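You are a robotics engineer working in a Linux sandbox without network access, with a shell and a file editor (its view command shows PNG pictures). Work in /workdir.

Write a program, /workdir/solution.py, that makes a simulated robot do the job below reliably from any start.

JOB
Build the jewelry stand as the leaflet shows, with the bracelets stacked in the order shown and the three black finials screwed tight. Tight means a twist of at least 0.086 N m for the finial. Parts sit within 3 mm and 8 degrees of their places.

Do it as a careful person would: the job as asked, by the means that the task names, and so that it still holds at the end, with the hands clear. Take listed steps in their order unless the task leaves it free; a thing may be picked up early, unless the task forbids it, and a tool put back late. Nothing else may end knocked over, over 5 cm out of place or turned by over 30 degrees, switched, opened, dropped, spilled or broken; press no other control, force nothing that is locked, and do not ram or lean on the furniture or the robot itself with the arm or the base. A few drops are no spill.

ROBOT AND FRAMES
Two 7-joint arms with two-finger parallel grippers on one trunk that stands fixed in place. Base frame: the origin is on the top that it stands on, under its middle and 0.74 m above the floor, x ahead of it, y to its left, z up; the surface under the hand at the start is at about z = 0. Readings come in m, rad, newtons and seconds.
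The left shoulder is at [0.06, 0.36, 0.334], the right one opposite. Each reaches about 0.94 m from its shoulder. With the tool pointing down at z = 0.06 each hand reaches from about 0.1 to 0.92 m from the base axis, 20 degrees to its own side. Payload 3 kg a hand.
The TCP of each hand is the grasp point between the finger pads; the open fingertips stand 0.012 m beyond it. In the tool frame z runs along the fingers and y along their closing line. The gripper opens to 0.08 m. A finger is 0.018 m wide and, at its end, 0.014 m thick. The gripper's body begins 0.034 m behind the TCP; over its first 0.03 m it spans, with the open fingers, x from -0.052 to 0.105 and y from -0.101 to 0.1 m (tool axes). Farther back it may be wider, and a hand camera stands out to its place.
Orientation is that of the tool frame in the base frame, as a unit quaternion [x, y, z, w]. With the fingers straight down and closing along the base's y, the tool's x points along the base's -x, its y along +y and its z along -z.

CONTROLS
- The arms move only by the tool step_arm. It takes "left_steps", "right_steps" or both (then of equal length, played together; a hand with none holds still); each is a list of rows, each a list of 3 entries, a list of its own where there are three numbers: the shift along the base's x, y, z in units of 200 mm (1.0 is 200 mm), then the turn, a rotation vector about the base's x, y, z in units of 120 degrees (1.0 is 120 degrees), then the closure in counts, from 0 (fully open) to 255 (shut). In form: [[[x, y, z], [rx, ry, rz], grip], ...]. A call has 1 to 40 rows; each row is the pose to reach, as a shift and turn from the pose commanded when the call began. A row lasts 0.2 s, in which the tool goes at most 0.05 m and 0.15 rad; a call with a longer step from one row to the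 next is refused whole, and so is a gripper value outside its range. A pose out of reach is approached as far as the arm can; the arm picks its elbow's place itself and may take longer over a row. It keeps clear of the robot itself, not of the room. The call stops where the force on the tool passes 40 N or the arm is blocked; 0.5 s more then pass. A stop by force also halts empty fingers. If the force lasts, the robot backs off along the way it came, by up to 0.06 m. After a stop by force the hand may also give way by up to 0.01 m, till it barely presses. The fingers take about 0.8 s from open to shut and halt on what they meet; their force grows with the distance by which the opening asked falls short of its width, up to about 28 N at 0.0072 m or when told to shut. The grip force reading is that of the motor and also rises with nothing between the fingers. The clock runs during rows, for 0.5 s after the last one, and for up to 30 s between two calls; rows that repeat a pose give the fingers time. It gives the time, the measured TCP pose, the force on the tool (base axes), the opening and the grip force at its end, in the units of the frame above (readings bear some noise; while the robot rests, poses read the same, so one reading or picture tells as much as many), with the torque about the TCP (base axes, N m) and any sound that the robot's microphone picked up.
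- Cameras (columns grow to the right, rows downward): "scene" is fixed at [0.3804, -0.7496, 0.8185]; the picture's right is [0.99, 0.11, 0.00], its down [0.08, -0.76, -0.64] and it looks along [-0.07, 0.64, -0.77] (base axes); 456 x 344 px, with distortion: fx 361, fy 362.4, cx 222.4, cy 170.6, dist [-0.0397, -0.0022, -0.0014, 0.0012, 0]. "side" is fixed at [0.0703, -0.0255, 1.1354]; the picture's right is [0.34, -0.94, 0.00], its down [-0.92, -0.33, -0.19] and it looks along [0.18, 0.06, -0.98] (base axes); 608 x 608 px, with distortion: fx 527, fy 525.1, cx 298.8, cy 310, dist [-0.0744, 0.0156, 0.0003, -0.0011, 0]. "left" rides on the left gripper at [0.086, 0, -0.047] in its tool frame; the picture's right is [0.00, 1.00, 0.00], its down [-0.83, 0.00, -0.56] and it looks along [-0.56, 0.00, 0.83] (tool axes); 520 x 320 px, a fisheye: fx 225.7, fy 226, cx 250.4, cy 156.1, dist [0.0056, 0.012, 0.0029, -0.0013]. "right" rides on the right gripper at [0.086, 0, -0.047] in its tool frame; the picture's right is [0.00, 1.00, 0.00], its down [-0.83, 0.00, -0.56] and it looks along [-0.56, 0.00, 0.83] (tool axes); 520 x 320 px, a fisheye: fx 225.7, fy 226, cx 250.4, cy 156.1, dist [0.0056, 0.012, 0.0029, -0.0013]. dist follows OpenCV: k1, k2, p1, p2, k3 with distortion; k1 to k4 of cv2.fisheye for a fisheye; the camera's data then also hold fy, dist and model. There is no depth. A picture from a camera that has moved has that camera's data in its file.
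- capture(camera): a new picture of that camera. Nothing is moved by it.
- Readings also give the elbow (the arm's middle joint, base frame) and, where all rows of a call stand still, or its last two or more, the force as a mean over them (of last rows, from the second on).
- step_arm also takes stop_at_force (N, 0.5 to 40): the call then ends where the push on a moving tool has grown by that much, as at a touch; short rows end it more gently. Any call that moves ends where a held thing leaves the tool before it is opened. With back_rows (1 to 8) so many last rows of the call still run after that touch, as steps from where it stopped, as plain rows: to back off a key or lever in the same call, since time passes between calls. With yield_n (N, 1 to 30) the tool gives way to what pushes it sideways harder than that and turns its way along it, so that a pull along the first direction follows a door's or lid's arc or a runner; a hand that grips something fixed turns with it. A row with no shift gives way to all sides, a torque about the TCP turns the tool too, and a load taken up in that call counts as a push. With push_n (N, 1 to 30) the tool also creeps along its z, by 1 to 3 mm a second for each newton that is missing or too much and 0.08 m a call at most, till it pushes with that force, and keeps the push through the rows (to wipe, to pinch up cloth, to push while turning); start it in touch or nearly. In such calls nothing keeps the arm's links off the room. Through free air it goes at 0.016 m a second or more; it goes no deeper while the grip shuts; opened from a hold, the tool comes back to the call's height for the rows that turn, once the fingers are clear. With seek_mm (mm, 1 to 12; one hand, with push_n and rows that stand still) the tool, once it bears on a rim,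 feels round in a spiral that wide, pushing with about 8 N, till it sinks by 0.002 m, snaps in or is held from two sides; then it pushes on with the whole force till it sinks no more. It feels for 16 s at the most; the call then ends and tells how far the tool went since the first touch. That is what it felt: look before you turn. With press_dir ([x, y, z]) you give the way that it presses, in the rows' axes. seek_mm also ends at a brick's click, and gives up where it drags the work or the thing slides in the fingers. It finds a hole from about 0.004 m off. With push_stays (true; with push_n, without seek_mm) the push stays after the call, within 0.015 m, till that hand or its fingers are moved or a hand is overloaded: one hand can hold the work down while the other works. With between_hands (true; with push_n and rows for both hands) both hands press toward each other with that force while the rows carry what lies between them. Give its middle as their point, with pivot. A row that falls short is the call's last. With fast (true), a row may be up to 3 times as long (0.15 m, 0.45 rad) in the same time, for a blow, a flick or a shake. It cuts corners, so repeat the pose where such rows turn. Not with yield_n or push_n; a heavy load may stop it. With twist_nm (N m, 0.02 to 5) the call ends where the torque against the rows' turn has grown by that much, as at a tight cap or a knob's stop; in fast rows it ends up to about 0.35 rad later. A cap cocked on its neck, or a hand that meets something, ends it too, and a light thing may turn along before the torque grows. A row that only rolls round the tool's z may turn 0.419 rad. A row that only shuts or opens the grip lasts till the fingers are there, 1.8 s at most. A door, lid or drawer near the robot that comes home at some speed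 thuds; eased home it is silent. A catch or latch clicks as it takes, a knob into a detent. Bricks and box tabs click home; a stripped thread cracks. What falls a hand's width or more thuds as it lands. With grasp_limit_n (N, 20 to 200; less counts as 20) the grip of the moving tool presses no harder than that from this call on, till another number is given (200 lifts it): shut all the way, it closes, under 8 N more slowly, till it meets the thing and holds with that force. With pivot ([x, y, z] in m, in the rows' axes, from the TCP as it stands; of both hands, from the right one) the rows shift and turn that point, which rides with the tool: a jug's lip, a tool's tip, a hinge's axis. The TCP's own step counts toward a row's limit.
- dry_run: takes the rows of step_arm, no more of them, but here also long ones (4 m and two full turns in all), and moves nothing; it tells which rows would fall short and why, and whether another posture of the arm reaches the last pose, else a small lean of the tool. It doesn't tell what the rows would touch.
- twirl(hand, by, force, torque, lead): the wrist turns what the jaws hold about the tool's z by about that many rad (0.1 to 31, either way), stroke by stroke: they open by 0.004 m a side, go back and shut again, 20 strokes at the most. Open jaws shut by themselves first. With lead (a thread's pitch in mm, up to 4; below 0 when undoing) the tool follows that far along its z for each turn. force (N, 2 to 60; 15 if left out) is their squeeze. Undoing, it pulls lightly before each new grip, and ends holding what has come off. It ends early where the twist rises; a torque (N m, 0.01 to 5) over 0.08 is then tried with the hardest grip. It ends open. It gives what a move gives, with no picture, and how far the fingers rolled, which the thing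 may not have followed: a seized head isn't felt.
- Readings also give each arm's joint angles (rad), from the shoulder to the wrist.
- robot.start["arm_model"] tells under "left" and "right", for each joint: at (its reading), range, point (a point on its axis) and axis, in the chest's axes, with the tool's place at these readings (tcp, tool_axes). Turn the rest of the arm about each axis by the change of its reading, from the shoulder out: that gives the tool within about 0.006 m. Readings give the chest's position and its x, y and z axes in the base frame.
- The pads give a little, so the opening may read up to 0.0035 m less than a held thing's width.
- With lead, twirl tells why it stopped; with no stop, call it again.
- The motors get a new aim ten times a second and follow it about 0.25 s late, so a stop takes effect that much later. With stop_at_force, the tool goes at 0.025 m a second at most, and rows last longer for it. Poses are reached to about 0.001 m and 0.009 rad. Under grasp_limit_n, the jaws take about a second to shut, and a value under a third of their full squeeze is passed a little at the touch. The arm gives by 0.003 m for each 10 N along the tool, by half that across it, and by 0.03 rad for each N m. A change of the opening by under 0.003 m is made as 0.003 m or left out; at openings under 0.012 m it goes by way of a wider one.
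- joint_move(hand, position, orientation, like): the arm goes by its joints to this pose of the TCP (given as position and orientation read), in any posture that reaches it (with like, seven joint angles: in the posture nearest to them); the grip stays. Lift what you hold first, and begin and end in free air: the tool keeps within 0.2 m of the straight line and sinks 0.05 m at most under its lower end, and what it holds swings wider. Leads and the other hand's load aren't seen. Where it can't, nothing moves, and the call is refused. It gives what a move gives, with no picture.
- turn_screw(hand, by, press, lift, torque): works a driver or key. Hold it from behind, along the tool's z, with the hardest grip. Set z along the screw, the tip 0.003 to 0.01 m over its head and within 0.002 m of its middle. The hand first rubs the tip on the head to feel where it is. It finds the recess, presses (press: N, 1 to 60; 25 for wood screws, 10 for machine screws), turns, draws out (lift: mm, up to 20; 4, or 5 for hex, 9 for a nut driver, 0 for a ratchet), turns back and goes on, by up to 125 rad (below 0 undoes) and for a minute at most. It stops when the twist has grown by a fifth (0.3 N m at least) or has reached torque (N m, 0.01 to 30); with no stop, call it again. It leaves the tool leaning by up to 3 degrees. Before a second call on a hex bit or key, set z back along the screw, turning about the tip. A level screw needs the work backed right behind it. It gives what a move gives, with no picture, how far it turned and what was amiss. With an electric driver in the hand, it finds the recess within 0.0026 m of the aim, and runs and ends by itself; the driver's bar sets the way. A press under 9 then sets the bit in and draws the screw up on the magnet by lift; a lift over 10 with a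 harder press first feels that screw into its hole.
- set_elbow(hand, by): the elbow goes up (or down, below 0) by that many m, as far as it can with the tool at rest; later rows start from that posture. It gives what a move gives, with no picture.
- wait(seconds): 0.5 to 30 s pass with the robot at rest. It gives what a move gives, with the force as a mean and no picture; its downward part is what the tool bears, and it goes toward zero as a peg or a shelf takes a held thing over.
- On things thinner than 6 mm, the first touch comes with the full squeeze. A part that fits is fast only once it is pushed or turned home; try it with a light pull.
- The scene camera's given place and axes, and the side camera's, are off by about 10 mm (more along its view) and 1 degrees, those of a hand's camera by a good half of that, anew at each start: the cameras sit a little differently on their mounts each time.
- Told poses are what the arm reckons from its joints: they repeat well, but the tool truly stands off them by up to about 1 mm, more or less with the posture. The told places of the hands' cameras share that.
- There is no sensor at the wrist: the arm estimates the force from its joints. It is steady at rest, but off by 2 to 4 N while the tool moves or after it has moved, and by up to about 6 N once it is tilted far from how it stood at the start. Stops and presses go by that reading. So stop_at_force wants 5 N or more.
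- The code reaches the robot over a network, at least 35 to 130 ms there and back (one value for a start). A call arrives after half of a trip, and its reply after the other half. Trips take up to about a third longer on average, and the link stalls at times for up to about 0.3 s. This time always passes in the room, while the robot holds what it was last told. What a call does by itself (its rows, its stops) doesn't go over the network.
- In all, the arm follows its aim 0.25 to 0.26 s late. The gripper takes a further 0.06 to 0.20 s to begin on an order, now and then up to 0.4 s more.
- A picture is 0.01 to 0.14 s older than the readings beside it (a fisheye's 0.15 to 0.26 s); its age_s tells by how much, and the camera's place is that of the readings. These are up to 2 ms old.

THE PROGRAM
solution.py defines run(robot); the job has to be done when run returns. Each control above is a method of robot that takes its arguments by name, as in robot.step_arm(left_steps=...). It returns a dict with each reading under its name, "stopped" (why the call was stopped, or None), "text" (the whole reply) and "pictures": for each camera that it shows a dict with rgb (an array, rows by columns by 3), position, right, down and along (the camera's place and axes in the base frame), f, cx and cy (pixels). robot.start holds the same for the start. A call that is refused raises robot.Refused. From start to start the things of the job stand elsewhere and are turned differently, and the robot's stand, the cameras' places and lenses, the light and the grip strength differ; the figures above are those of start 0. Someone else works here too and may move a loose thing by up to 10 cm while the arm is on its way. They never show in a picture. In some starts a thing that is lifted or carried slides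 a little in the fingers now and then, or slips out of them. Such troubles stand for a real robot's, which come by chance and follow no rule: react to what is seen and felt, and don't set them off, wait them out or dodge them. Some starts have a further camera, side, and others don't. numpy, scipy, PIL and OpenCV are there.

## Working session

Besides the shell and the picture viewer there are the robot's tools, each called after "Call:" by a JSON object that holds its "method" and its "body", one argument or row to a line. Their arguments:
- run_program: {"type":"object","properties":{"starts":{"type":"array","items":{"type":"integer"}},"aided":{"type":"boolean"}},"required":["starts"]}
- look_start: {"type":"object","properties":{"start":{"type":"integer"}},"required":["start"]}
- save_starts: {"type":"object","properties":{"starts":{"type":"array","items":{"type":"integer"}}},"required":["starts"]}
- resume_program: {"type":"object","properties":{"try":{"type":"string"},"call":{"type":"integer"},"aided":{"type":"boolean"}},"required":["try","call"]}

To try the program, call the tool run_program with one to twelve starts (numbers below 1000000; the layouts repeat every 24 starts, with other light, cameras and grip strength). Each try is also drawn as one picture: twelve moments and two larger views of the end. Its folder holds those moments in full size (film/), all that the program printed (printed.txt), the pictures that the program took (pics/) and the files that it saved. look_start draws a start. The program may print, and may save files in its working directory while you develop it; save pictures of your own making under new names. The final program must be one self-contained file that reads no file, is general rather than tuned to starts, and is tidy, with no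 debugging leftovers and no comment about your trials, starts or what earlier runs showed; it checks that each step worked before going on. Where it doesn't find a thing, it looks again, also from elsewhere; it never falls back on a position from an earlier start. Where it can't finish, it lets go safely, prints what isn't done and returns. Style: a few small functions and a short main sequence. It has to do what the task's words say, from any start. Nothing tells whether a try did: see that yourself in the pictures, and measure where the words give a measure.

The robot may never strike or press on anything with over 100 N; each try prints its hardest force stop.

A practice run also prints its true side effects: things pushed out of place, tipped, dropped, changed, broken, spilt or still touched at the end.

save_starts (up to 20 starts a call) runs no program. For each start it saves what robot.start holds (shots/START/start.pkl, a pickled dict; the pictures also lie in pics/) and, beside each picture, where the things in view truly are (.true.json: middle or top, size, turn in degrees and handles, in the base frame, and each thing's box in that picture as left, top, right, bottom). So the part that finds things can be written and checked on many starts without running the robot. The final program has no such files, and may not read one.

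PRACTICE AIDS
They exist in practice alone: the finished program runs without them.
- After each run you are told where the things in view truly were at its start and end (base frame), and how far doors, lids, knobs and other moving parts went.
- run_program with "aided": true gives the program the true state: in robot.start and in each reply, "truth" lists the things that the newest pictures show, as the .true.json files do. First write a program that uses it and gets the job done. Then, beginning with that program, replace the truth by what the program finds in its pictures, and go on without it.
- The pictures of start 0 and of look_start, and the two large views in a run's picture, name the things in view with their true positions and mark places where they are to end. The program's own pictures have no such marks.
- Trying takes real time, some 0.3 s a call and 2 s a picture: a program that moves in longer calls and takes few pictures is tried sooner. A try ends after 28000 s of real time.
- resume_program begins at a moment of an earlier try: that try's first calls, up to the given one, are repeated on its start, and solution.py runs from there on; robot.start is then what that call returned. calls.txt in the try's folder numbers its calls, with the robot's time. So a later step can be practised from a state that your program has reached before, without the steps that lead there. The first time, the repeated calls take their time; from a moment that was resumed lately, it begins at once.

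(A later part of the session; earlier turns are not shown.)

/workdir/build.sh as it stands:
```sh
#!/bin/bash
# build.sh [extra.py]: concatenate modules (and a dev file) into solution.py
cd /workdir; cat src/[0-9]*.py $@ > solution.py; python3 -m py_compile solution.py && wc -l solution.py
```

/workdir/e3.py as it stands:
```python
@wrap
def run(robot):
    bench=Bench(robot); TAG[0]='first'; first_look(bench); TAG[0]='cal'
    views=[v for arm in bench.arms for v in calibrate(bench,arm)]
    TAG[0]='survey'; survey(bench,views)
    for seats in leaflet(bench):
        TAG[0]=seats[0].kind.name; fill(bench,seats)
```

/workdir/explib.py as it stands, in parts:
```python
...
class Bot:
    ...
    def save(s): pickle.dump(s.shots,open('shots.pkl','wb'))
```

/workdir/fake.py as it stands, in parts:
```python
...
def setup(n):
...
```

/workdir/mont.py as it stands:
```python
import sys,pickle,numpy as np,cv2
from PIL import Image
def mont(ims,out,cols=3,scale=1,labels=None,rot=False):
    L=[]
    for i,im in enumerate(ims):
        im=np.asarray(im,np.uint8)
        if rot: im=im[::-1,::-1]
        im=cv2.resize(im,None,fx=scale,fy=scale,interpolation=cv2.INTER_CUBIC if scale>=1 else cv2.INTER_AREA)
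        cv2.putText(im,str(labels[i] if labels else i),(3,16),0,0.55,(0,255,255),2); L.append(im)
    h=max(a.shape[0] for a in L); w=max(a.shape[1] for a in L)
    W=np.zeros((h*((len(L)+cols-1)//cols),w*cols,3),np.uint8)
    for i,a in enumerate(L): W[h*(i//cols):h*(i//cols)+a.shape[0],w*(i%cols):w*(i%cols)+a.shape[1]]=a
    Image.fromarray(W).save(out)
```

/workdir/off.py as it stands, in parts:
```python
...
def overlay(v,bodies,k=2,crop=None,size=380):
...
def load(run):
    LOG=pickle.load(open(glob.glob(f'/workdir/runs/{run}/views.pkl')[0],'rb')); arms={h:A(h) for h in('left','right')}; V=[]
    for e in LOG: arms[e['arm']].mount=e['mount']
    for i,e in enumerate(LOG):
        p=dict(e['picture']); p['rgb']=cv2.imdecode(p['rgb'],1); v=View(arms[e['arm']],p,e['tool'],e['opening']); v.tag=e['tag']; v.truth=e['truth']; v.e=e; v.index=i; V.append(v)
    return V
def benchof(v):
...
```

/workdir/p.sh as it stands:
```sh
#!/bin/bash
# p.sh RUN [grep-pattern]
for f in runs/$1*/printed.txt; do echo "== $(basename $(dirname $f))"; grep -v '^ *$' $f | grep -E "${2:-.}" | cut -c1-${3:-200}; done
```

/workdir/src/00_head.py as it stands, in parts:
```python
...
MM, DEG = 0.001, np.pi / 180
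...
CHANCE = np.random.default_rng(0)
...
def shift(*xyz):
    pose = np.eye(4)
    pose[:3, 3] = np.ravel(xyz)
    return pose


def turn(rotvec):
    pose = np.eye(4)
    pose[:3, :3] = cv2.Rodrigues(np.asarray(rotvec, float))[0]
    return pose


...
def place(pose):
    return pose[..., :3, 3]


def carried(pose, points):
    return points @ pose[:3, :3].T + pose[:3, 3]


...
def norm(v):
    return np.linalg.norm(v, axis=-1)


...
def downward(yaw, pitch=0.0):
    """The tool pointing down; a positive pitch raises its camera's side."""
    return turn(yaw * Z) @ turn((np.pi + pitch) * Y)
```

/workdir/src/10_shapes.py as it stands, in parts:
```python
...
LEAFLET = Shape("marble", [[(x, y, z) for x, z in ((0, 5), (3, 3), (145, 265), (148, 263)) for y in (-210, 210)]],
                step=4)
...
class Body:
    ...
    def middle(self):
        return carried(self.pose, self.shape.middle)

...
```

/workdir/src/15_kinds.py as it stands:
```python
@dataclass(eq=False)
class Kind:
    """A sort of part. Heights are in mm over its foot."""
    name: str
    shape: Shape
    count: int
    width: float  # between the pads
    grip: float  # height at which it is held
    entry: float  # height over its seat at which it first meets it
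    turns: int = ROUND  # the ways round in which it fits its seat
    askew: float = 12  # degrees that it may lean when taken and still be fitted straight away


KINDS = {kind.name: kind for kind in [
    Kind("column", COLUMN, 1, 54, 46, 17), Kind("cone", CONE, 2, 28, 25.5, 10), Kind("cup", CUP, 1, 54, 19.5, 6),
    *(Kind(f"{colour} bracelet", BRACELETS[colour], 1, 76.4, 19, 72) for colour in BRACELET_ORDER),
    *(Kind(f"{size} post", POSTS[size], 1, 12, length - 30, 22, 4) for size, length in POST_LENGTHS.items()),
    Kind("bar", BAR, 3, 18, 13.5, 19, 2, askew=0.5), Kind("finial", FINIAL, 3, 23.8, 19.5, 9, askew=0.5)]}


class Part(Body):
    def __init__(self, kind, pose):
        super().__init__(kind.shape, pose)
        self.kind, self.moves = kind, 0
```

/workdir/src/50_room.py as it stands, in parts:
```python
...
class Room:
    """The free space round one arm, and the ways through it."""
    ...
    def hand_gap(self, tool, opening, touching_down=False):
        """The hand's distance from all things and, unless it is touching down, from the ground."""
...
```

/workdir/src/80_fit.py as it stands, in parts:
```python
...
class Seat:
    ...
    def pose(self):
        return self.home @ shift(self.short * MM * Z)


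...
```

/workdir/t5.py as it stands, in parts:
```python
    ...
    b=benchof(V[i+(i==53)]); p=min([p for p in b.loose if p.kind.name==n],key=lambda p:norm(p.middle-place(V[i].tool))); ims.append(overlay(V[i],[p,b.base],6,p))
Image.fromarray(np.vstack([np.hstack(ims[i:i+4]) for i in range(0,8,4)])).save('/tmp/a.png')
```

```bash
cd /workdir && cat > t1.py <<'EOF'
from fake import *
r,b=setup(4); p=[p for p in b.loose if p.kind.name=='cone' and p.middle[1]>.25][0]; b.loose=[q for q in b.loose if q is p or q.kind.name!='cone']
room=Room(b,b.arms[0],p,True)
for h in (25.5,35,45):
  print(h)
  for pit in (-29,-22,-17,-12,-6,0,12,22,33,38,44,50):
    print('%3d'%pit,' '.join('%2.0f'%(1000*room.hand_gap(shift(carried(p.pose,h*MM*Z))@downward(y*DEG,pit*DEG),.038,True)) for y in range(0,360,10)).replace(' 0',' .'))
EOF
python3 t1.py
```

```text
25.5
-29  .  .  .  .  .  .  .  .  .  .  .  .  .  .  .  .  .  .  .  .  .  .  .  .  .  .  .  .  .  .  .  .  .  .  .  .
-22  .  .  .  .  .  .  .  .  .  .  .  .  .  .  .  .  .  .  .  .  .  .  .  .  .  .  .  .  .  .  .  .  .  .  .  .
-17  .  .  .  .  .  .  .  .  .  .  .  .  .  .  .  .  .  .  .  .  .  .  .  .  .  .  .  .  .  .  .  .  .  .  .  .
-12  .  .  .  .  .  .  .  .  .  .  .  .  .  .  .  .  .  .  .  .  .  .  .  .  .  .  .  .  .  .  .  .  .  .  .  .
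 -6  .  .  .  .  .  .  .  .  .  .  .  .  .  .  .  .  .  .  .  .  .  .  .  .  .  .  .  .  .  .  .  .  .  .  .  .
  0  .  .  .  .  .  .  .  .  .  .  .  .  .  .  .  .  .  .  .  .  .  .  .  .  .  .  .  .  .  .  .  .  .  .  .  .
 12  .  .  .  .  .  .  .  .  .  .  .  .  .  .  .  .  .  .  .  .  .  .  .  .  .  .  .  .  .  .  .  .  .  .  .  .
 22  .  .  .  .  .  .  .  .  .  .  .  .  .  .  .  .  .  .  .  .  .  .  .  .  .  .  .  .  .  .  .  .  .  .  .  .
 33  .  .  .  .  .  .  .  .  .  .  .  .  .  .  .  .  .  .  .  .  .  .  .  .  .  .  .  .  .  .  .  .  .  .  .  .
 38  .  .  .  .  .  .  .  .  .  .  .  .  .  .  .  .  .  .  .  .  .  .  .  .  .  .  .  .  .  .  .  .  .  .  .  .
 44  .  .  .  .  .  .  .  .  .  .  .  .  .  .  .  .  .  .  .  .  .  .  .  .  .  .  .  .  .  .  .  .  .  .  .  .
 50  .  .  .  .  .  .  .  .  .  .  .  .  .  .  .  .  .  .  .  .  .  .  .  .  .  .  .  .  .  .  .  .  .  .  .  .
35
-29  .  .  .  .  .  .  .  .  .  .  .  .  .  .  .  .  .  .  .  3  .  .  .  .  .  .  .  .  .  .  .  .  .  .  .  .
-22  .  .  .  .  .  .  .  .  .  .  .  .  .  .  .  .  .  .  .  .  .  .  .  .  .  .  .  .  .  .  .  .  .  .  .  .
-17  .  .  .  .  .  .  .  .  .  .  .  .  .  .  .  .  .  .  .  .  .  .  .  .  .  .  .  .  .  .  .  .  .  .  .  .
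-12  .  .  .  .  .  .  .  .  .  .  .  .  .  .  .  .  .  .  .  .  .  .  .  .  .  .  .  .  .  .  .  .  .  .  .  .
 -6  .  .  .  .  .  .  .  .  .  .  .  .  .  .  .  .  .  .  .  .  .  .  .  .  .  .  .  .  .  .  .  .  .  .  .  .
  0  .  .  .  .  .  .  .  .  .  .  .  .  .  .  .  .  .  .  .  .  .  .  .  .  .  .  .  .  .  .  .  .  .  .  .  .
 12  .  .  .  .  .  .  .  .  .  .  .  .  .  .  .  .  .  .  .  .  .  .  .  .  .  .  .  .  .  .  .  .  .  .  1  .
 22  .  .  .  .  .  .  .  .  .  .  .  .  .  .  .  .  .  .  .  .  .  .  .  .  .  .  .  .  .  .  .  .  .  .  .  .
 33  .  .  .  .  .  .  .  .  .  .  .  .  .  .  .  .  .  .  .  .  .  .  .  .  .  .  .  .  .  .  .  .  .  .  .  .
 38  .  .  .  .  .  .  .  .  .  .  .  .  .  .  .  .  .  .  .  .  .  .  .  .  .  .  .  .  .  .  .  .  .  .  .  .
 44  .  .  .  .  .  .  .  .  .  .  .  .  .  .  .  .  .  .  .  .  .  .  .  .  .  .  .  .  .  .  .  .  .  .  .  .
 50  .  .  .  .  .  .  .  .  .  .  .  .  .  .  .  .  .  .  .  .  .  .  .  .  .  .  .  .  .  .  .  .  .  .  .  .
45
-29  .  .  .  .  .  .  .  .  .  .  .  .  .  .  .  .  .  .  .  6  .  .  .  .  .  .  .  .  .  .  .  .  .  .  .  .
-22  .  .  .  .  .  .  .  .  .  .  .  .  .  .  .  .  .  .  .  .  .  .  .  .  .  .  .  .  .  .  .  .  .  .  .  .
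-17  .  .  .  .  .  .  .  .  .  .  .  .  .  .  .  .  .  .  .  .  .  .  .  .  .  .  .  .  .  .  .  .  .  .  .  .
-12  .  .  .  .  .  .  .  .  .  .  .  .  .  .  .  .  .  .  .  .  .  .  .  .  .  .  .  .  .  .  .  .  .  .  .  .
 -6  .  .  .  .  .  .  .  .  .  .  .  .  .  .  .  .  .  .  .  .  .  .  .  .  .  .  .  .  .  .  .  .  .  .  .  .
  0  .  .  .  .  .  .  .  .  .  .  .  .  .  .  .  .  .  .  .  .  .  .  .  .  .  .  .  .  .  .  .  .  .  .  .  .
 12  .  .  .  .  .  .  .  .  .  .  .  .  .  .  .  .  .  .  .  .  .  .  .  .  .  .  .  .  .  .  .  .  .  .  1  .
 22  .  .  .  .  .  .  .  .  .  .  .  .  .  .  .  .  .  .  .  .  .  .  .  .  .  .  .  .  .  .  .  .  .  .  .  .
 33  .  .  .  .  .  .  .  .  .  .  .  .  .  .  .  .  .  .  .  .  .  .  .  .  .  .  .  .  .  .  .  .  .  .  .  .
 38  .  .  .  .  .  .  .  .  .  .  .  .  .  .  .  .  .  .  .  .  .  .  .  .  .  .  .  .  .  .  .  .  .  .  .  .
 44  .  .  .  .  .  .  .  .  .  .  .  .  .  .  .  .  .  .  .  .  .  .  .  .  .  .  .  .  .  .  .  .  .  .  .  .
 50  .  .  .  .  .  .  .  .  .  .  .  .  .  .  .  .  .  .  .  .  .  .  .  .  .  .  .  .  .  .  .  .  .  .  .  .
```

Call:
{"method": "run_program", "body": {
  "starts": [11,1],
  "aided": true
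}}

```text
start 11: the program ran to its end; ended at 740 s after 472 calls; force stops 0; side effects: none; picture: runs/011_start11/film.png
truly, at the start (base frame, m): marble base middle [0.346, -0.1, 0.026], turned -90.0 degrees; bracelet column middle [0.441, -0.288, 0.042], turned 105.0 degrees; resin bracelet middle [0.286, -0.43, 0.014], turned -90.0 degrees; resin bracelet middle [0.257, -0.322, 0.014], turned 44.0 degrees; resin bracelet middle [0.46, -0.401, 0.014], turned 151.0 degrees; ring cone middle [0.467, 0.039, 0.035], turned -55.0 degrees; ring cone middle [0.462, -0.215, 0.035], turned 113.0 degrees; earring cup middle [0.467, -0.142, 0.015], turned -93.0 degrees; tall brass post middle [0.441, 0.155, 0.111], turned -90.0 degrees; necklace bar middle [0.237, 0.03, 0.015], turned 105.0 degrees; medium brass post middle [0.441, 0.21, 0.091], turned -90.0 degrees; necklace bar middle [0.334, 0.153, 0.023], turned -90.0 degrees; short brass post middle [0.441, 0.1, 0.071], turned -90.0 degrees; necklace bar middle [0.226, 0.208, 0.017], turned -40.0 degrees; finial middle [0.364, 0.256, 0.018], turned 115.0 degrees; finial middle [0.38, 0.132, 0.018], turned 151.0 degrees
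truly, at the end (base frame, m): marble base middle [0.346, -0.1, 0.026], turned -90.0 degrees; bracelet column middle [0.32, -0.012, 0.06], turned -12.0 degrees; resin bracelet middle [0.286, -0.43, 0.014], turned -90.0 degrees; resin bracelet middle [0.257, -0.322, 0.014], turned 44.0 degrees; resin bracelet middle [0.46, -0.401, 0.014], turned 151.0 degrees; ring cone middle [0.314, -0.136, 0.053], turned -99.0 degrees; ring cone middle [0.314, -0.088, 0.053], turned 116.0 degrees; earring cup middle [0.381, -0.325, 0.015], turned 94.0 degrees; tall brass post middle [0.441, 0.155, 0.111], turned -90.0 degrees; necklace bar middle [0.237, 0.03, 0.015], turned 106.0 degrees; medium brass post middle [0.441, 0.21, 0.091], turned -90.0 degrees; necklace bar middle [0.334, 0.153, 0.023], turned -89.0 degrees; short brass post middle [0.441, 0.1, 0.071], turned -90.0 degrees; necklace bar middle [0.226, 0.208, 0.017], turned -40.0 degrees; finial middle [0.364, 0.256, 0.018], turned 115.0 degrees; finial middle [0.38, 0.132, 0.018], turned 151.0 degrees

start 1: the program ran to its end; ended at 737 s after 470 calls; force stops 0; side effects: none; picture: runs/011_start1/film.png
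truly, at the start (base frame, m): marble base middle [0.346, -0.05, 0.026], turned -90.0 degrees; bracelet column middle [0.46, -0.202, 0.042], turned 9.0 degrees; resin bracelet middle [0.211, -0.428, 0.012], turned -135.0 degrees; resin bracelet middle [0.237, -0.282, 0.014], turned -153.0 degrees; resin bracelet middle [0.357, -0.411, 0.014], turned -35.0 degrees; ring cone middle [0.479, 0.069, 0.035], turned -19.0 degrees; ring cone middle [0.374, -0.254, 0.035], turned 10.0 degrees; earring cup middle [0.464, -0.125, 0.015], turned -90.0 degrees; tall brass post middle [0.441, 0.205, 0.111], turned -90.0 degrees; necklace bar middle [0.466, 0.353, 0.015], turned -100.0 degrees; medium brass post middle [0.441, 0.26, 0.091], turned -90.0 degrees; necklace bar middle [0.187, 0.342, 0.009], turned 81.0 degrees; short brass post middle [0.441, 0.15, 0.071], turned -90.0 degrees; necklace bar middle [0.198, 0.007, 0.012], turned -108.0 degrees; finial middle [0.257, 0.198, 0.018], turned 93.0 degrees; finial middle [0.332, 0.395, 0.012], turned 177.0 degrees
truly, at the end (base frame, m): marble base middle [0.346, -0.05, 0.026], turned -90.0 degrees; bracelet column middle [0.32, 0.038, 0.06], turned 34.0 degrees; resin bracelet middle [0.211, -0.428, 0.012], turned -135.0 degrees; resin bracelet middle [0.237, -0.282, 0.014], turned -153.0 degrees; resin bracelet middle [0.357, -0.411, 0.014], turned -35.0 degrees; ring cone middle [0.314, -0.086, 0.053], turned 56.0 degrees; ring cone middle [0.314, -0.038, 0.053], turned -10.0 degrees; earring cup middle [0.379, -0.276, 0.015], turned -169.0 degrees; tall brass post middle [0.441, 0.205, 0.111], turned -90.0 degrees; necklace bar middle [0.466, 0.353, 0.015], turned -100.0 degrees; medium brass post middle [0.441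, 0.26, 0.091], turned -90.0 degrees; necklace bar middle [0.187, 0.342, 0.009], turned 81.0 degrees; short brass post middle [0.441, 0.15, 0.071], turned -90.0 degrees; necklace bar middle [0.198, 0.007, 0.012], turned -107.0 degrees; finial middle [0.257, 0.198, 0.018], turned 93.0 degrees; finial middle [0.332, 0.395, 0.012], turned 177.0 degrees
```

```bash
cd /workdir && ./p.sh 011_start11 | sed -n '42,68p' | cut -c1-130;  ./p.sh 011_start1/ 'hover' | head -5; cat > v.py <<'EOF'
# v.py RUN i,j,k [k=zoom] : montage of logged views with the believed bodies
from off import *
from PIL import Image
V=load(sys.argv[1]); I=list(map(int,sys.argv[2].split(','))); mode=sys.argv[3] if len(sys.argv)>3 else 'full'; ims=[]
for i in I:
    v=V[i]; b=benchof(V[min(i+1,len(V)-1)] if 'next' in mode else v); P=b.loose+b.fitted
    if 'full' in mode: im=overlay(v,[] if 'bare' in mode else P+[b.base],2); im=cv2.resize(im,(780,480),interpolation=cv2.INTER_AREA)
    else:
        name=sys.argv[4] if len(sys.argv)>4 else ''
        p=min([p for p in P if name in p.kind.name],key=lambda p:norm(p.skin-place(v.tool)).min()); im=overlay(v,[] if 'bare' in mode else P+[b.base],6,p)
    cv2.putText(im,str(i),(3,16),0,.6,(255,255,0),2); ims.append(im)
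w=2 if 'full' in mode else 4
while len(ims)>w and len(ims)%w: ims.append(0*ims[0])
Image.fromarray(np.vstack([np.hstack(ims[i:i+w]) for i in range(0,len(ims),w)])).save('/tmp/a.png')
EOF
```

```text
cup right [ 468.35 -142.51   15.67]
  settle cup fit 0.78 lean 0.3 off flat 1.2 [ 467.55 -141.28   15.47]
  hover v45 fit 0.83 col 0.94 [ 0.08 -0.23  0.  ] pitch -0
  gripped [ 0.55 -0.08 -0.12 -0.34 -0.    0.32] [0.1 1.6 1.6] 0.0532 False
  hold v46 fit 0.73 w 53.2 [-1.42  0.44 -0.16  0.02 -0.74  0.  ]
  hold v47 fit 0.62 w 53.2 [-1.54  0.42 -0.12  0.01 -0.82  0.  ]
  set down [ 382.43 -325.35   14.52] lean 0 -0.012443685243713337 None
cup right [ 382.43 -325.35   14.38]
  settle cup fit 0.75 lean 0.4 off flat 1.1 [ 380.56 -325.63   15.26]
  hover v50 fit 0.78 col 0.90 [0.04 0.03 0.01] pitch 0
  gripped [ 0.3   0.05  0.18  0.34  0.04 -0.35] [ 1.8  1.3 -0.6] 0.0529 False
  hold v51 fit 0.67 w 52.9 [-1.35  0.54 -0.11  0.01 -0.69  0.  ]
  hold v52 fit 0.64 w 52.9 [-1.37  0.52 -0.09  0.01 -0.75  0.  ]
  set down [ 381.94 -325.7    14.39] lean 1 -0.2027920570373959 None
cup right [ 381.94 -325.7    14.38]
  settle cup fit 0.51 lean 6.7 off flat 5.0 [ 380.16 -325.85   16.1 ]
  hover v55 fit 0.35 col 0.85 [-0.06 -0.77 -0.01] pitch 0
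  gripped [-0.02 -0.35  0.07  0.   -0.    0.21] [-0.5  0.5  0.2] 0.0529 False
  hold v56 fit 0.56 w 52.9 [-0.54  0.16 -0.06  0.01  3.39  0.  ]
  hold v57 fit 0.54 w 52.9 [-0.64  0.15  0.02  0.02  3.42  0.  ]
  set down [ 381.55 -325.19   16.21] lean 1 1.288764261144156 stopped in row 21 (right hand)
cup right [ 381.55 -325.19   14.38]
  settle cup fit 0.78 lean 0.4 off flat 1.1 [ 380.66 -324.96   15.31]
  hover v60 fit 0.80 col 0.89 [0.39 0.24 0.01] pitch 0
  gripped [-0.42 -0.01 -0.02  0.34  0.04  0.11] [0.3 2.2 2. ] 0.0534 False
  hold v61 fit 0.71 w 53.4 [-1.39  0.61 -0.14  0.02 -0.71  0.  ]
  hold v62 fit 0.62 w 53.4 [-1.41  0.57 -0.13  0.02 -0.73  0.  ]
== basename: extra operand ‘runs/011_start1/film.png’
Try 'basename --help' for more information.
grep: runs/011_start1/*/printed.txt: No such file or directory
```

```bash
cd /workdir && sed -i 's/Kind("cup", CUP, 1, 54, 19.5, 6)/Kind("cup", CUP, 1, 54, 21.5, 6)/' src/15_kinds.py && ./build.sh dev.py e3.py && cat > t1.py <<'EOF'
from fake import *
r,b=setup(4); p=[p for p in b.loose if p.kind.name=='cone' and p.middle[1]>.25][0]; b.loose=[q for q in b.loose if q is p or q.kind.name!='cone']
b.leaflets=[Body(LEAFLET,b.mat.pose@shift(.169,-.005,0))]
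room=Room(b,b.arms[0],p,True)
for roll in (0,25):
  t=time.time(); R=[]
  for a in CHANCE.uniform([25,0,-35,-6,-roll],[42,360,50,6,roll],(15000,5)):
    R.append([1000*room.hand_gap(shift(carried(p.pose,a[0]*MM*Z))@downward(a[1]*DEG,a[2]*DEG)@turn(a[4]*DEG*X)@shift(a[3]*MM*X),.038,True),*a])
  R=np.array(R); print(time.time()-t,(R[:,0]>1.5).sum()); print(R[np.argsort(-R[:,0])[:10]])
EOF
python3 t1.py
```

```text
1397 solution.py
10.66463565826416 42
[[  4.7  36.6 190.9 -30.2  -0.4   0. ]
 [  4.6  33.1 189.9 -28.4   3.3   0. ]
 [  4.5  26.8 189.6 -24.4   5.2   0. ]
 [  4.2  35.4 187.6 -25.    3.1   0. ]
 [  4.1  36.4 190.9 -29.7  -0.4   0. ]
 [  4.1  34.4 190.9 -28.3   1.    0. ]
 [  4.   41.4 191.3 -30.6  -1.1   0. ]
 [  3.9  32.4 189.1 -25.4   2.4   0. ]
 [  3.8  35.4 187.6 -29.8  -0.9   0. ]
 [  3.3  41.2 189.5 -24.8   2.4   0. ]]
10.305704116821289 27
[[  6.5  36.  183.4 -29.3  -0.1  -9.5]
 [  5.4  32.1 356.7  15.4   0.5  11.2]
 [  4.7  37.  356.1  20.9   5.1   7.7]
 [  4.7  37.3 348.3  14.4   1.6   7.4]
 [  4.7  38.5 179.5 -29.6  -0.1 -11.1]
 [  4.4  29.9 345.9  14.6   2.2   5.3]
 [  3.8  31.5 187.2 -24.    3.5  -5.6]
 [  3.6  38.1 355.9  12.6   5.4  10.7]
 [  3.3  27.3 191.9 -26.4   0.8   5.3]
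 [  3.1  33.9 345.4  14.   -0.9   4.2]]
```

Call:
{"method": "run_program", "body": {
  "starts": [11,1],
  "aided": true
}}

```text
start 11: the program ran to its end; ended at 787 s after 566 calls; force stops 0; side effects: none; picture: runs/012_start11/film.png
truly, at the start (base frame, m): marble base middle [0.346, -0.1, 0.026], turned -90.0 degrees; bracelet column middle [0.441, -0.288, 0.042], turned 105.0 degrees; resin bracelet middle [0.286, -0.43, 0.014], turned -90.0 degrees; resin bracelet middle [0.257, -0.322, 0.014], turned 44.0 degrees; resin bracelet middle [0.46, -0.401, 0.014], turned 151.0 degrees; ring cone middle [0.467, 0.039, 0.035], turned -55.0 degrees; ring cone middle [0.462, -0.215, 0.035], turned 113.0 degrees; earring cup middle [0.467, -0.142, 0.015], turned -93.0 degrees; tall brass post middle [0.441, 0.155, 0.111], turned -90.0 degrees; necklace bar middle [0.237, 0.03, 0.015], turned 105.0 degrees; medium brass post middle [0.441, 0.21, 0.091], turned -90.0 degrees; necklace bar middle [0.334, 0.153, 0.023], turned -90.0 degrees; short brass post middle [0.441, 0.1, 0.071], turned -90.0 degrees; necklace bar middle [0.226, 0.208, 0.017], turned -40.0 degrees; finial middle [0.364, 0.256, 0.018], turned 115.0 degrees; finial middle [0.38, 0.132, 0.018], turned 151.0 degrees
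truly, at the end (base frame, m): marble base middle [0.346, -0.1, 0.026], turned -90.0 degrees; bracelet column middle [0.32, -0.013, 0.06], turned 21.0 degrees; resin bracelet middle [0.32, -0.014, 0.032], turned 1.0 degrees; resin bracelet middle [0.32, -0.013, 0.048], turned -5.0 degrees; resin bracelet middle [0.318, -0.01, 0.064], turned 123.0 degrees; ring cone middle [0.314, -0.136, 0.053], turned -95.0 degrees; ring cone middle [0.314, -0.089, 0.053], turned 115.0 degrees; earring cup middle [0.318, -0.199, 0.027], turned -32.0 degrees; tall brass post middle [0.441, 0.155, 0.111], turned -90.0 degrees; necklace bar middle [0.237, 0.03, 0.015], turned 106.0 degrees; medium brass post middle [0.441, 0.21, 0.091], turned -90.0 degrees; necklace bar middle [0.334, 0.153, 0.023], turned -89.0 degrees; short brass post middle [0.441, 0.1, 0.071], turned -90.0 degrees; necklace bar middle [0.226, 0.208, 0.017], turned -40.0 degrees; finial middle [0.364, 0.256, 0.018], turned 115.0 degrees; finial middle [0.38, 0.132, 0.018], turned 151.0 degrees

start 1: the program ran to its end; ended at 725 s after 512 calls; force stops 0; side effects: none; picture: runs/012_start1/film.png
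truly, at the start (base frame, m): marble base middle [0.346, -0.05, 0.026], turned -90.0 degrees; bracelet column middle [0.46, -0.202, 0.042], turned 9.0 degrees; resin bracelet middle [0.211, -0.428, 0.012], turned -135.0 degrees; resin bracelet middle [0.237, -0.282, 0.014], turned -153.0 degrees; resin bracelet middle [0.357, -0.411, 0.014], turned -35.0 degrees; ring cone middle [0.479, 0.069, 0.035], turned -19.0 degrees; ring cone middle [0.374, -0.254, 0.035], turned 10.0 degrees; earring cup middle [0.464, -0.125, 0.015], turned -90.0 degrees; tall brass post middle [0.441, 0.205, 0.111], turned -90.0 degrees; necklace bar middle [0.466, 0.353, 0.015], turned -100.0 degrees; medium brass post middle [0.441, 0.26, 0.091], turned -90.0 degrees; necklace bar middle [0.187, 0.342, 0.009], turned 81.0 degrees; short brass post middle [0.441, 0.15, 0.071], turned -90.0 degrees; necklace bar middle [0.198, 0.007, 0.012], turned -108.0 degrees; finial middle [0.257, 0.198, 0.018], turned 93.0 degrees; finial middle [0.332, 0.395, 0.012], turned 177.0 degrees
truly, at the end (base frame, m): marble base middle [0.346, -0.05, 0.026], turned -90.0 degrees; bracelet column middle [0.32, 0.038, 0.06], turned 94.0 degrees; resin bracelet middle [0.319, 0.037, 0.032], turned 150.0 degrees; resin bracelet middle [0.319, 0.041, 0.048], turned -79.0 degrees; resin bracelet middle [0.321, 0.038, 0.064], turned 55.0 degrees; ring cone middle [0.314, -0.086, 0.053], turned 52.0 degrees; ring cone middle [0.314, -0.038, 0.053], turned -24.0 degrees; earring cup middle [0.318, -0.149, 0.027], turned -33.0 degrees; tall brass post middle [0.441, 0.205, 0.111], turned -90.0 degrees; necklace bar middle [0.466, 0.353, 0.015], turned -100.0 degrees; medium brass post middle [0.441, 0.26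, 0.091], turned -90.0 degrees; necklace bar middle [0.187, 0.342, 0.009], turned 81.0 degrees; short brass post middle [0.441, 0.15, 0.071], turned -90.0 degrees; necklace bar middle [0.198, 0.007, 0.012], turned -107.0 degrees; finial middle [0.257, 0.198, 0.018], turned 93.0 degrees; finial middle [0.332, 0.395, 0.012], turned 177.0 degrees
```

```bash
cd /workdir && cat > p.sh <<'EOF'
#!/bin/bash
# p.sh RUN [grep-pattern] ; RUN like 012 or 012_start1
if [ -d runs/$1 ]; then F=runs/$1/printed.txt; else F=$(ls runs/$1_*/printed.txt); fi
for f in $F; do echo "== $(basename $(dirname $f))"; grep -v '^ *$' $f | grep -E "${2:-.}" | tr -s ' ' | cut -c1-${3:-150}; done
EOF
./p.sh 012_start11 | sed -n '/^red/,$p' | grep -v "seat fit" | head -70;  ./p.sh 012_start1 | sed -n '/^red/,$p' | grep -v "seat fit" | head -62
```

```text
red bracelet right [ 287.65 -430.91 15.87]
 settle red bracelet fit 0.47 lean 1.1 off flat 2.8 [ 286.25 -430.9 15.77]
 hover v54 fit 0.46 col 0.78 [0.12 0.29 0.01] pitch -22
 gripped [-0.32 0.65 0.32 -0.03 0.37 -0.05] [ 0.4 1.4 -0.9] 0.0757 False
 hold v55 fit 0.56 w 75.7 [-1.41 -0.19 -0.14 0.01 -0.29 -0. ]
 hold v56 fit 0.52 w 75.7 [-1.36 -0.1 -0.08 -0. -0.19 0. ]
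 set down [ 358.67 -449.53 14.47] lean 0 0.7404290144388328 stopped in row 21 (right hand)
red bracelet right [ 358.67 -449.53 13.66]
 settle red bracelet fit 0.47 lean 1.2 off flat 2.3 [ 359.03 -450.07 15.11]
 hover v59 fit 0.49 col 0.79 [0.11 0.51 0.02] pitch -0
 gripped [ 0.04 0.4 -0.28 -0.35 0.08 0.31] [ 1.2 1.5 -0.7] 0.0755 True
 hold v60 fit 0.52 w 75.5 [-2.01 -0.3 -0.24 -0.01 -1.81 -0. ]
Trying again: the red bracelet cannot be brought to its seat.
 hold v61 fit 0.57 w 75.5 [-2.03 -0. -0.24 0.01 -1.74 0. ]
 set down [ 358.26 -447.91 14.17] lean 0 0.34708736075760027 stopped in row 21 (right hand)
leaflet 0.58 [161.28 127.87 1.59 0. -0.06 -1.45]
[ 0. 1. 0.12 0.18 0. 0.8 1. -0.02 -0.03]
red bracelet right [ 358.07 -447.05 16.22]
 settle red bracelet fit 0.48 lean 2.2 off flat 3.0 [ 357.4 -449.27 15.14]
 hover v68 fit 0.39 col 0.76 [0.01 1.1 0.01] pitch 0
 gripped [ 0.46 -0.07 0.12 0.05 0.34 0.01] [0.2 0.3 0.8] 0.0762 True
 hold v69 fit 0.55 w 76.2 [-1.89 0.04 -0.29 0.01 -1.93 -0. ]
 hold v70 fit 0.51 w 76.2 [-1.92 0.08 -0.13 -0.01 -1.79 -0. ]
 hold v71 fit 0.51 w 76.2 [-1.84 -0.29 -0.13 -0.02 -1.75 -0. ]
 hold v72 fit 0.55 w 76.2 [-1.78 -0.1 -0.16 0.01 -1.77 0. ]
 peck 0 0 left -0.6 [0.8 2.4 0.3] None [-0.54 -0.86 0.63]
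yellow bracelet right [ 256.38 -321.74 15.36]
 settle yellow bracelet fit 0.52 lean 3.0 off flat 3.3 [ 257.57 -322.9 14.89]
 hover v77 fit 0.56 col 0.96 [-0.04 -0.03 0.03] pitch 33
 gripped [-0.58 0.01 -0.6 -0.09 -0.36 0.07] [-0.9 1.9 1.1] 0.0759 False
 hold v78 fit 0.56 w 75.9 [ 0.01 -0.29 -0.15 -0.02 -3.18 -0.02]
 hold v79 fit 0.56 w 75.9 [-0.16 -0.22 -0.26 -0.01 -1.71 -0. ]
 set down [ 357.19 -448.21 14.01] lean 2 0.28304295413223224 stopped in row 21 (right hand)
yellow bracelet right [ 357.19 -448.21 13.57]
 settle yellow bracelet fit 0.51 lean 1.0 off flat 2.1 [ 356.96 -449.12 15.03]
 hover v82 fit 0.52 col 0.91 [ 0.09 -0.02 0.02] pitch -0
 gripped [ 0.25 0.26 0.2 -0.26 0.01 0.03] [-1. 0.7 -1.4] 0.0757 True
 hold v83 fit 0.55 w 75.7 [-1.59 0.11 -0.21 -0. -1.93 0. ]
 hold v84 fit 0.52 w 75.7 [-1.68 0.33 -0.17 -0. -1.96 -0. ]
 hold v85 fit 0.55 w 75.7 [-1.86 0.05 -0.08 -0. -2.01 -0. ]
 hold v86 fit 0.54 w 75.7 [-1.97 0.13 -0.11 -0. -2.22 0. ]
 peck 0 0 left 0.0 [-0.1 2.7 0.8] None [-0.08 -0.43 -0.04]
teal bracelet right [ 457.92 -399. 17.75]
 settle teal bracelet fit 0.49 lean 0.6 off flat 2.5 [ 459.66 -401.67 15.65]
 hover v91 fit 0.43 col 0.87 [-0.08 0.56 0.02] pitch -0
 gripped [-0.06 0.27 -0.5 0. 0.32 0.02] [-0.5 0.2 0.4] 0.0759 True
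 hold v92 fit 0.56 w 75.9 [-2.29 -0.3 -0.22 -0.01 -1.8 -0. ]
 hold v93 fit 0.58 w 75.9 [-2.3 0.06 -0.17 -0.01 -1.69 -0. ]
 hold v94 fit 0.56 w 75.9 [-2.36 -0. -0.19 -0.01 -1.81 0. ]
 hold v95 fit 0.60 w 75.9 [-2.37 0.01 -0.22 0.01 -1.91 -0. ]
 peck 0 0 left 12.5 [1. 3.8 1.7] stopped in row 34 (r [ -0.65 -0.13 -12.55]
tall post left [441.73 155.02 110.07]
 settle tall post fit 0.28 lean 0.2 off flat 16.9 [441.15 155.11 111.18]
Trying again: the tall post is not where it was.
leaflet 0.59 [161.61 127.75 1.19 -0. -0.03 -1.45]
[ 0. 1. 0.16 0.17 0. 0.77 1. 0.01 -0.07]
tall post left [441.66 155.59 109.97]
 settle tall post fit 0.20 lean 0.2 off flat 17.7 [441.34 154.89 110.27]
Trying again: the tall post is not where it was.
leaflet 0.62 [161.6 128.49 1.54 -0. -0. -1.4 ]
[ 0. 1. 0.11 0.2 0. 0.77 1. 0.01 -0. ]
tall post left [441.59 155.96 109.9 ]
 settle tall post fit 0.19 lean 0.4 off flat 17.6 [441.44 154.46 110.37]
Trying again: the tall post is not where it was.
leaflet 0.57 [161.42 128.45 0.53 0. -0.04 -1.32]
[ 0. 1. 0.11 0.16 0. 0.83 1. -0.01 -0.06]
tall post left [441.63 155.14 109.8 ]
 settle tall post fit 0.26 lean 0.2 off flat 16.7 [440.52 155.27 111.07]
Trying again: the tall post is not where it was.
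leaflet 0.68 [163.37 127.46 0.65 -0. -0.01 -1.92]
red bracelet right [ 208.97 -427.72 12.47]
 settle red bracelet fit 0.55 lean 4.9 off flat 3.7 [ 210.87 -427.75 13.76]
 hover v54 fit 0.57 col 0.80 [0.35 0.93 0. ] pitch 33
 gripped [-0.14 -0.23 0.4 -0.35 0.05 -0.03] [1.6 1. 0.9] 0.0766 False
 hold v55 fit 0.52 w 76.6 [ 0.2 0.39 -0.05 -0.02 -3.66 -0.01]
 hold v56 fit 0.46 w 76.6 [ 0.16 0.31 0.03 0. -3.51 0. ]
 set down [ 429.74 -300.27 18.8 ] lean 0 5.138598425394682 stopped in row 20 (right hand)
red bracelet right [ 429.74 -300.27 13.39]
 settle red bracelet fit 0.55 lean 1.0 off flat 1.6 [ 428.64 -300.73 14.38]
 hover v59 fit 0.56 col 0.79 [ 0.28 -0.5 0. ] pitch -0
 gripped [ 0.02 -0.29 -0.22 0.1 -0.06 -0.1 ] [-0.5 0.8 1.1] 0.0761 True
 hold v60 fit 0.54 w 76.1 [-1.02 0.3 -0.17 -0. -1.76 -0. ]
 hold v61 fit 0.53 w 76.1 [-1.24 0.47 -0.01 0.01 -1.61 0. ]
 hold v62 fit 0.54 w 76.1 [-1.19 0.47 0.01 -0.02 -1.68 0. ]
 hold v63 fit 0.53 w 76.1 [-0.87 0.23 -0.12 -0.03 -1.63 0. ]
 peck 0 0 left -0.1 [ 0.8 -0.7 -0.7] None [0.51 0.09 0.11]
yellow bracelet left [ 236.02 -281.93 14.79]
 settle yellow bracelet fit 0.61 lean 0.8 off flat 1.8 [ 236.15 -282.03 14.61]
 hover v68 fit 0.42 col 0.84 [0.32 0.95 0.02] pitch -0
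 gripped [-0.19 0.13 0.86 -0.06 0.1 -0.32] [-0.8 -1.6 1. ] 0.075 True
 hold v69 fit 0.56 w 75.0 [-0.43 0.37 -0.23 0.01 -2.27 -0. ]
 hold v70 fit 0.55 w 75.0 [-0.55 0.21 -0.2 0. -2.44 -0. ]
 hold v71 fit 0.54 w 75.0 [-0.55 0.18 -0.19 -0.01 -2.5 -0. ]
 hold v72 fit 0.51 w 75.0 [-0.39 -0.05 -0.24 -0.01 -2.37 0. ]
 peck 0 0 left -0.2 [ 1.9 -0.1 0.5] None [1.05 0.56 0.29]
teal bracelet right [ 356.26 -411.12 12.94]
Trying again: joint_move was refused: it found no way there; nothing moved.
leaflet 0.77 [159.81 20.42 0.01 0. -0.05 -1.25]
[0. 0. 0. 0.12 0. 0. 1. 1. 1. ]
teal bracelet right [ 357.47 -411.75 12.63]
 settle teal bracelet fit 0.53 lean 2.2 off flat 3.1 [ 356.13 -409.47 14.92]
 hover v81 fit 0.50 col 0.84 [-0.09 -0.54 0.01] pitch 12
 gripped [-0.24 0.01 -0.52 0.32 -0.07 0.09] [ 0.8 -0.9 0.1] 0.075 True
 hold v82 fit 0.59 w 75.0 [-1.17 0.02 -0.3 0.01 -1.87 0.01]
 hold v83 fit 0.61 w 75.0 [-0.98 0.11 -0.25 -0.01 -1.62 -0. ]
 hold v84 fit 0.58 w 75.0 [-1.01 0.15 -0.25 0.01 -1.67 0. ]
 hold v85 fit 0.58 w 75.0 [-1.12 0.13 -0.29 0.01 -1.78 0. ]
 peck 0 0 left 0.4 [-0.4 -0.3 0.3] stopped in row 40 (r [-0.56 -0.64 -0.53]
Trying again: no tall post is in sight and within reach.
leaflet 0.74 [159.53 20.23 0.12 0. -0.08 -1.39]
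[0. 0. 0. 0.08 0. 0. 1. 1. 1. ]
tall post left [463.34 245.87 108.97]
 settle tall post fit 0.12 lean 0.9 off flat 6.6 [485.77 261.97 103.36]
Trying again: the tall post is not where it was.
leaflet 0.80 [159.8 20.54 0.17 0. -0.07 -1.27]
[0. 0. 0. 0.12 0. 0. 1. 1. 1. ]
tall post left [463.44 245.99 108.89]
 settle tall post fit 0.14 lean 1.3 off flat 20.9 [462.77 233.72 106.98]
Trying again: the tall post is not where it was.
leaflet 0.82 [159.99 20.23 0.04 0. -0.04 -1.27]
[0. 0. 0. 0.52 0. 0. 0.99 1. 1. ]
tall post left [463.01 244.36 108.73]
 settle tall post fit 0.24 lean 15.0 off flat 27.4 [507.44 255.48 104.24]
Trying again: the tall post is not where it was.
leaflet 0.42 [159.22 -21.09 0.73 -0. -0.01 -1.16]
[0. 0. 0. 1. 0. 1. 1. 0. 1.]
tall post left [461.77 306.82 111.49]
 settle tall post fit 0.26 lean 2.0 off flat 5.9 [463.48 307.73 113.72]
Trying again: the tall post is not where it was.
leaflet 0.91 [162.04 22.75 -1.68 0. -0.01 -1.4 ]
[0. 0. 0. 1. 0. 1. 1. 0. 1.]
tall post left [449.1 309.7 114.9]
```

```bash
cd /workdir && python3 v.py 012_start11 80,82,83,86,90,92,96,97 crop,next bracelet && cp /tmp/a.png /tmp/b.png && python3 v.py 012_start11 98,99,102,103 full,next
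```

```text
(no output)
```

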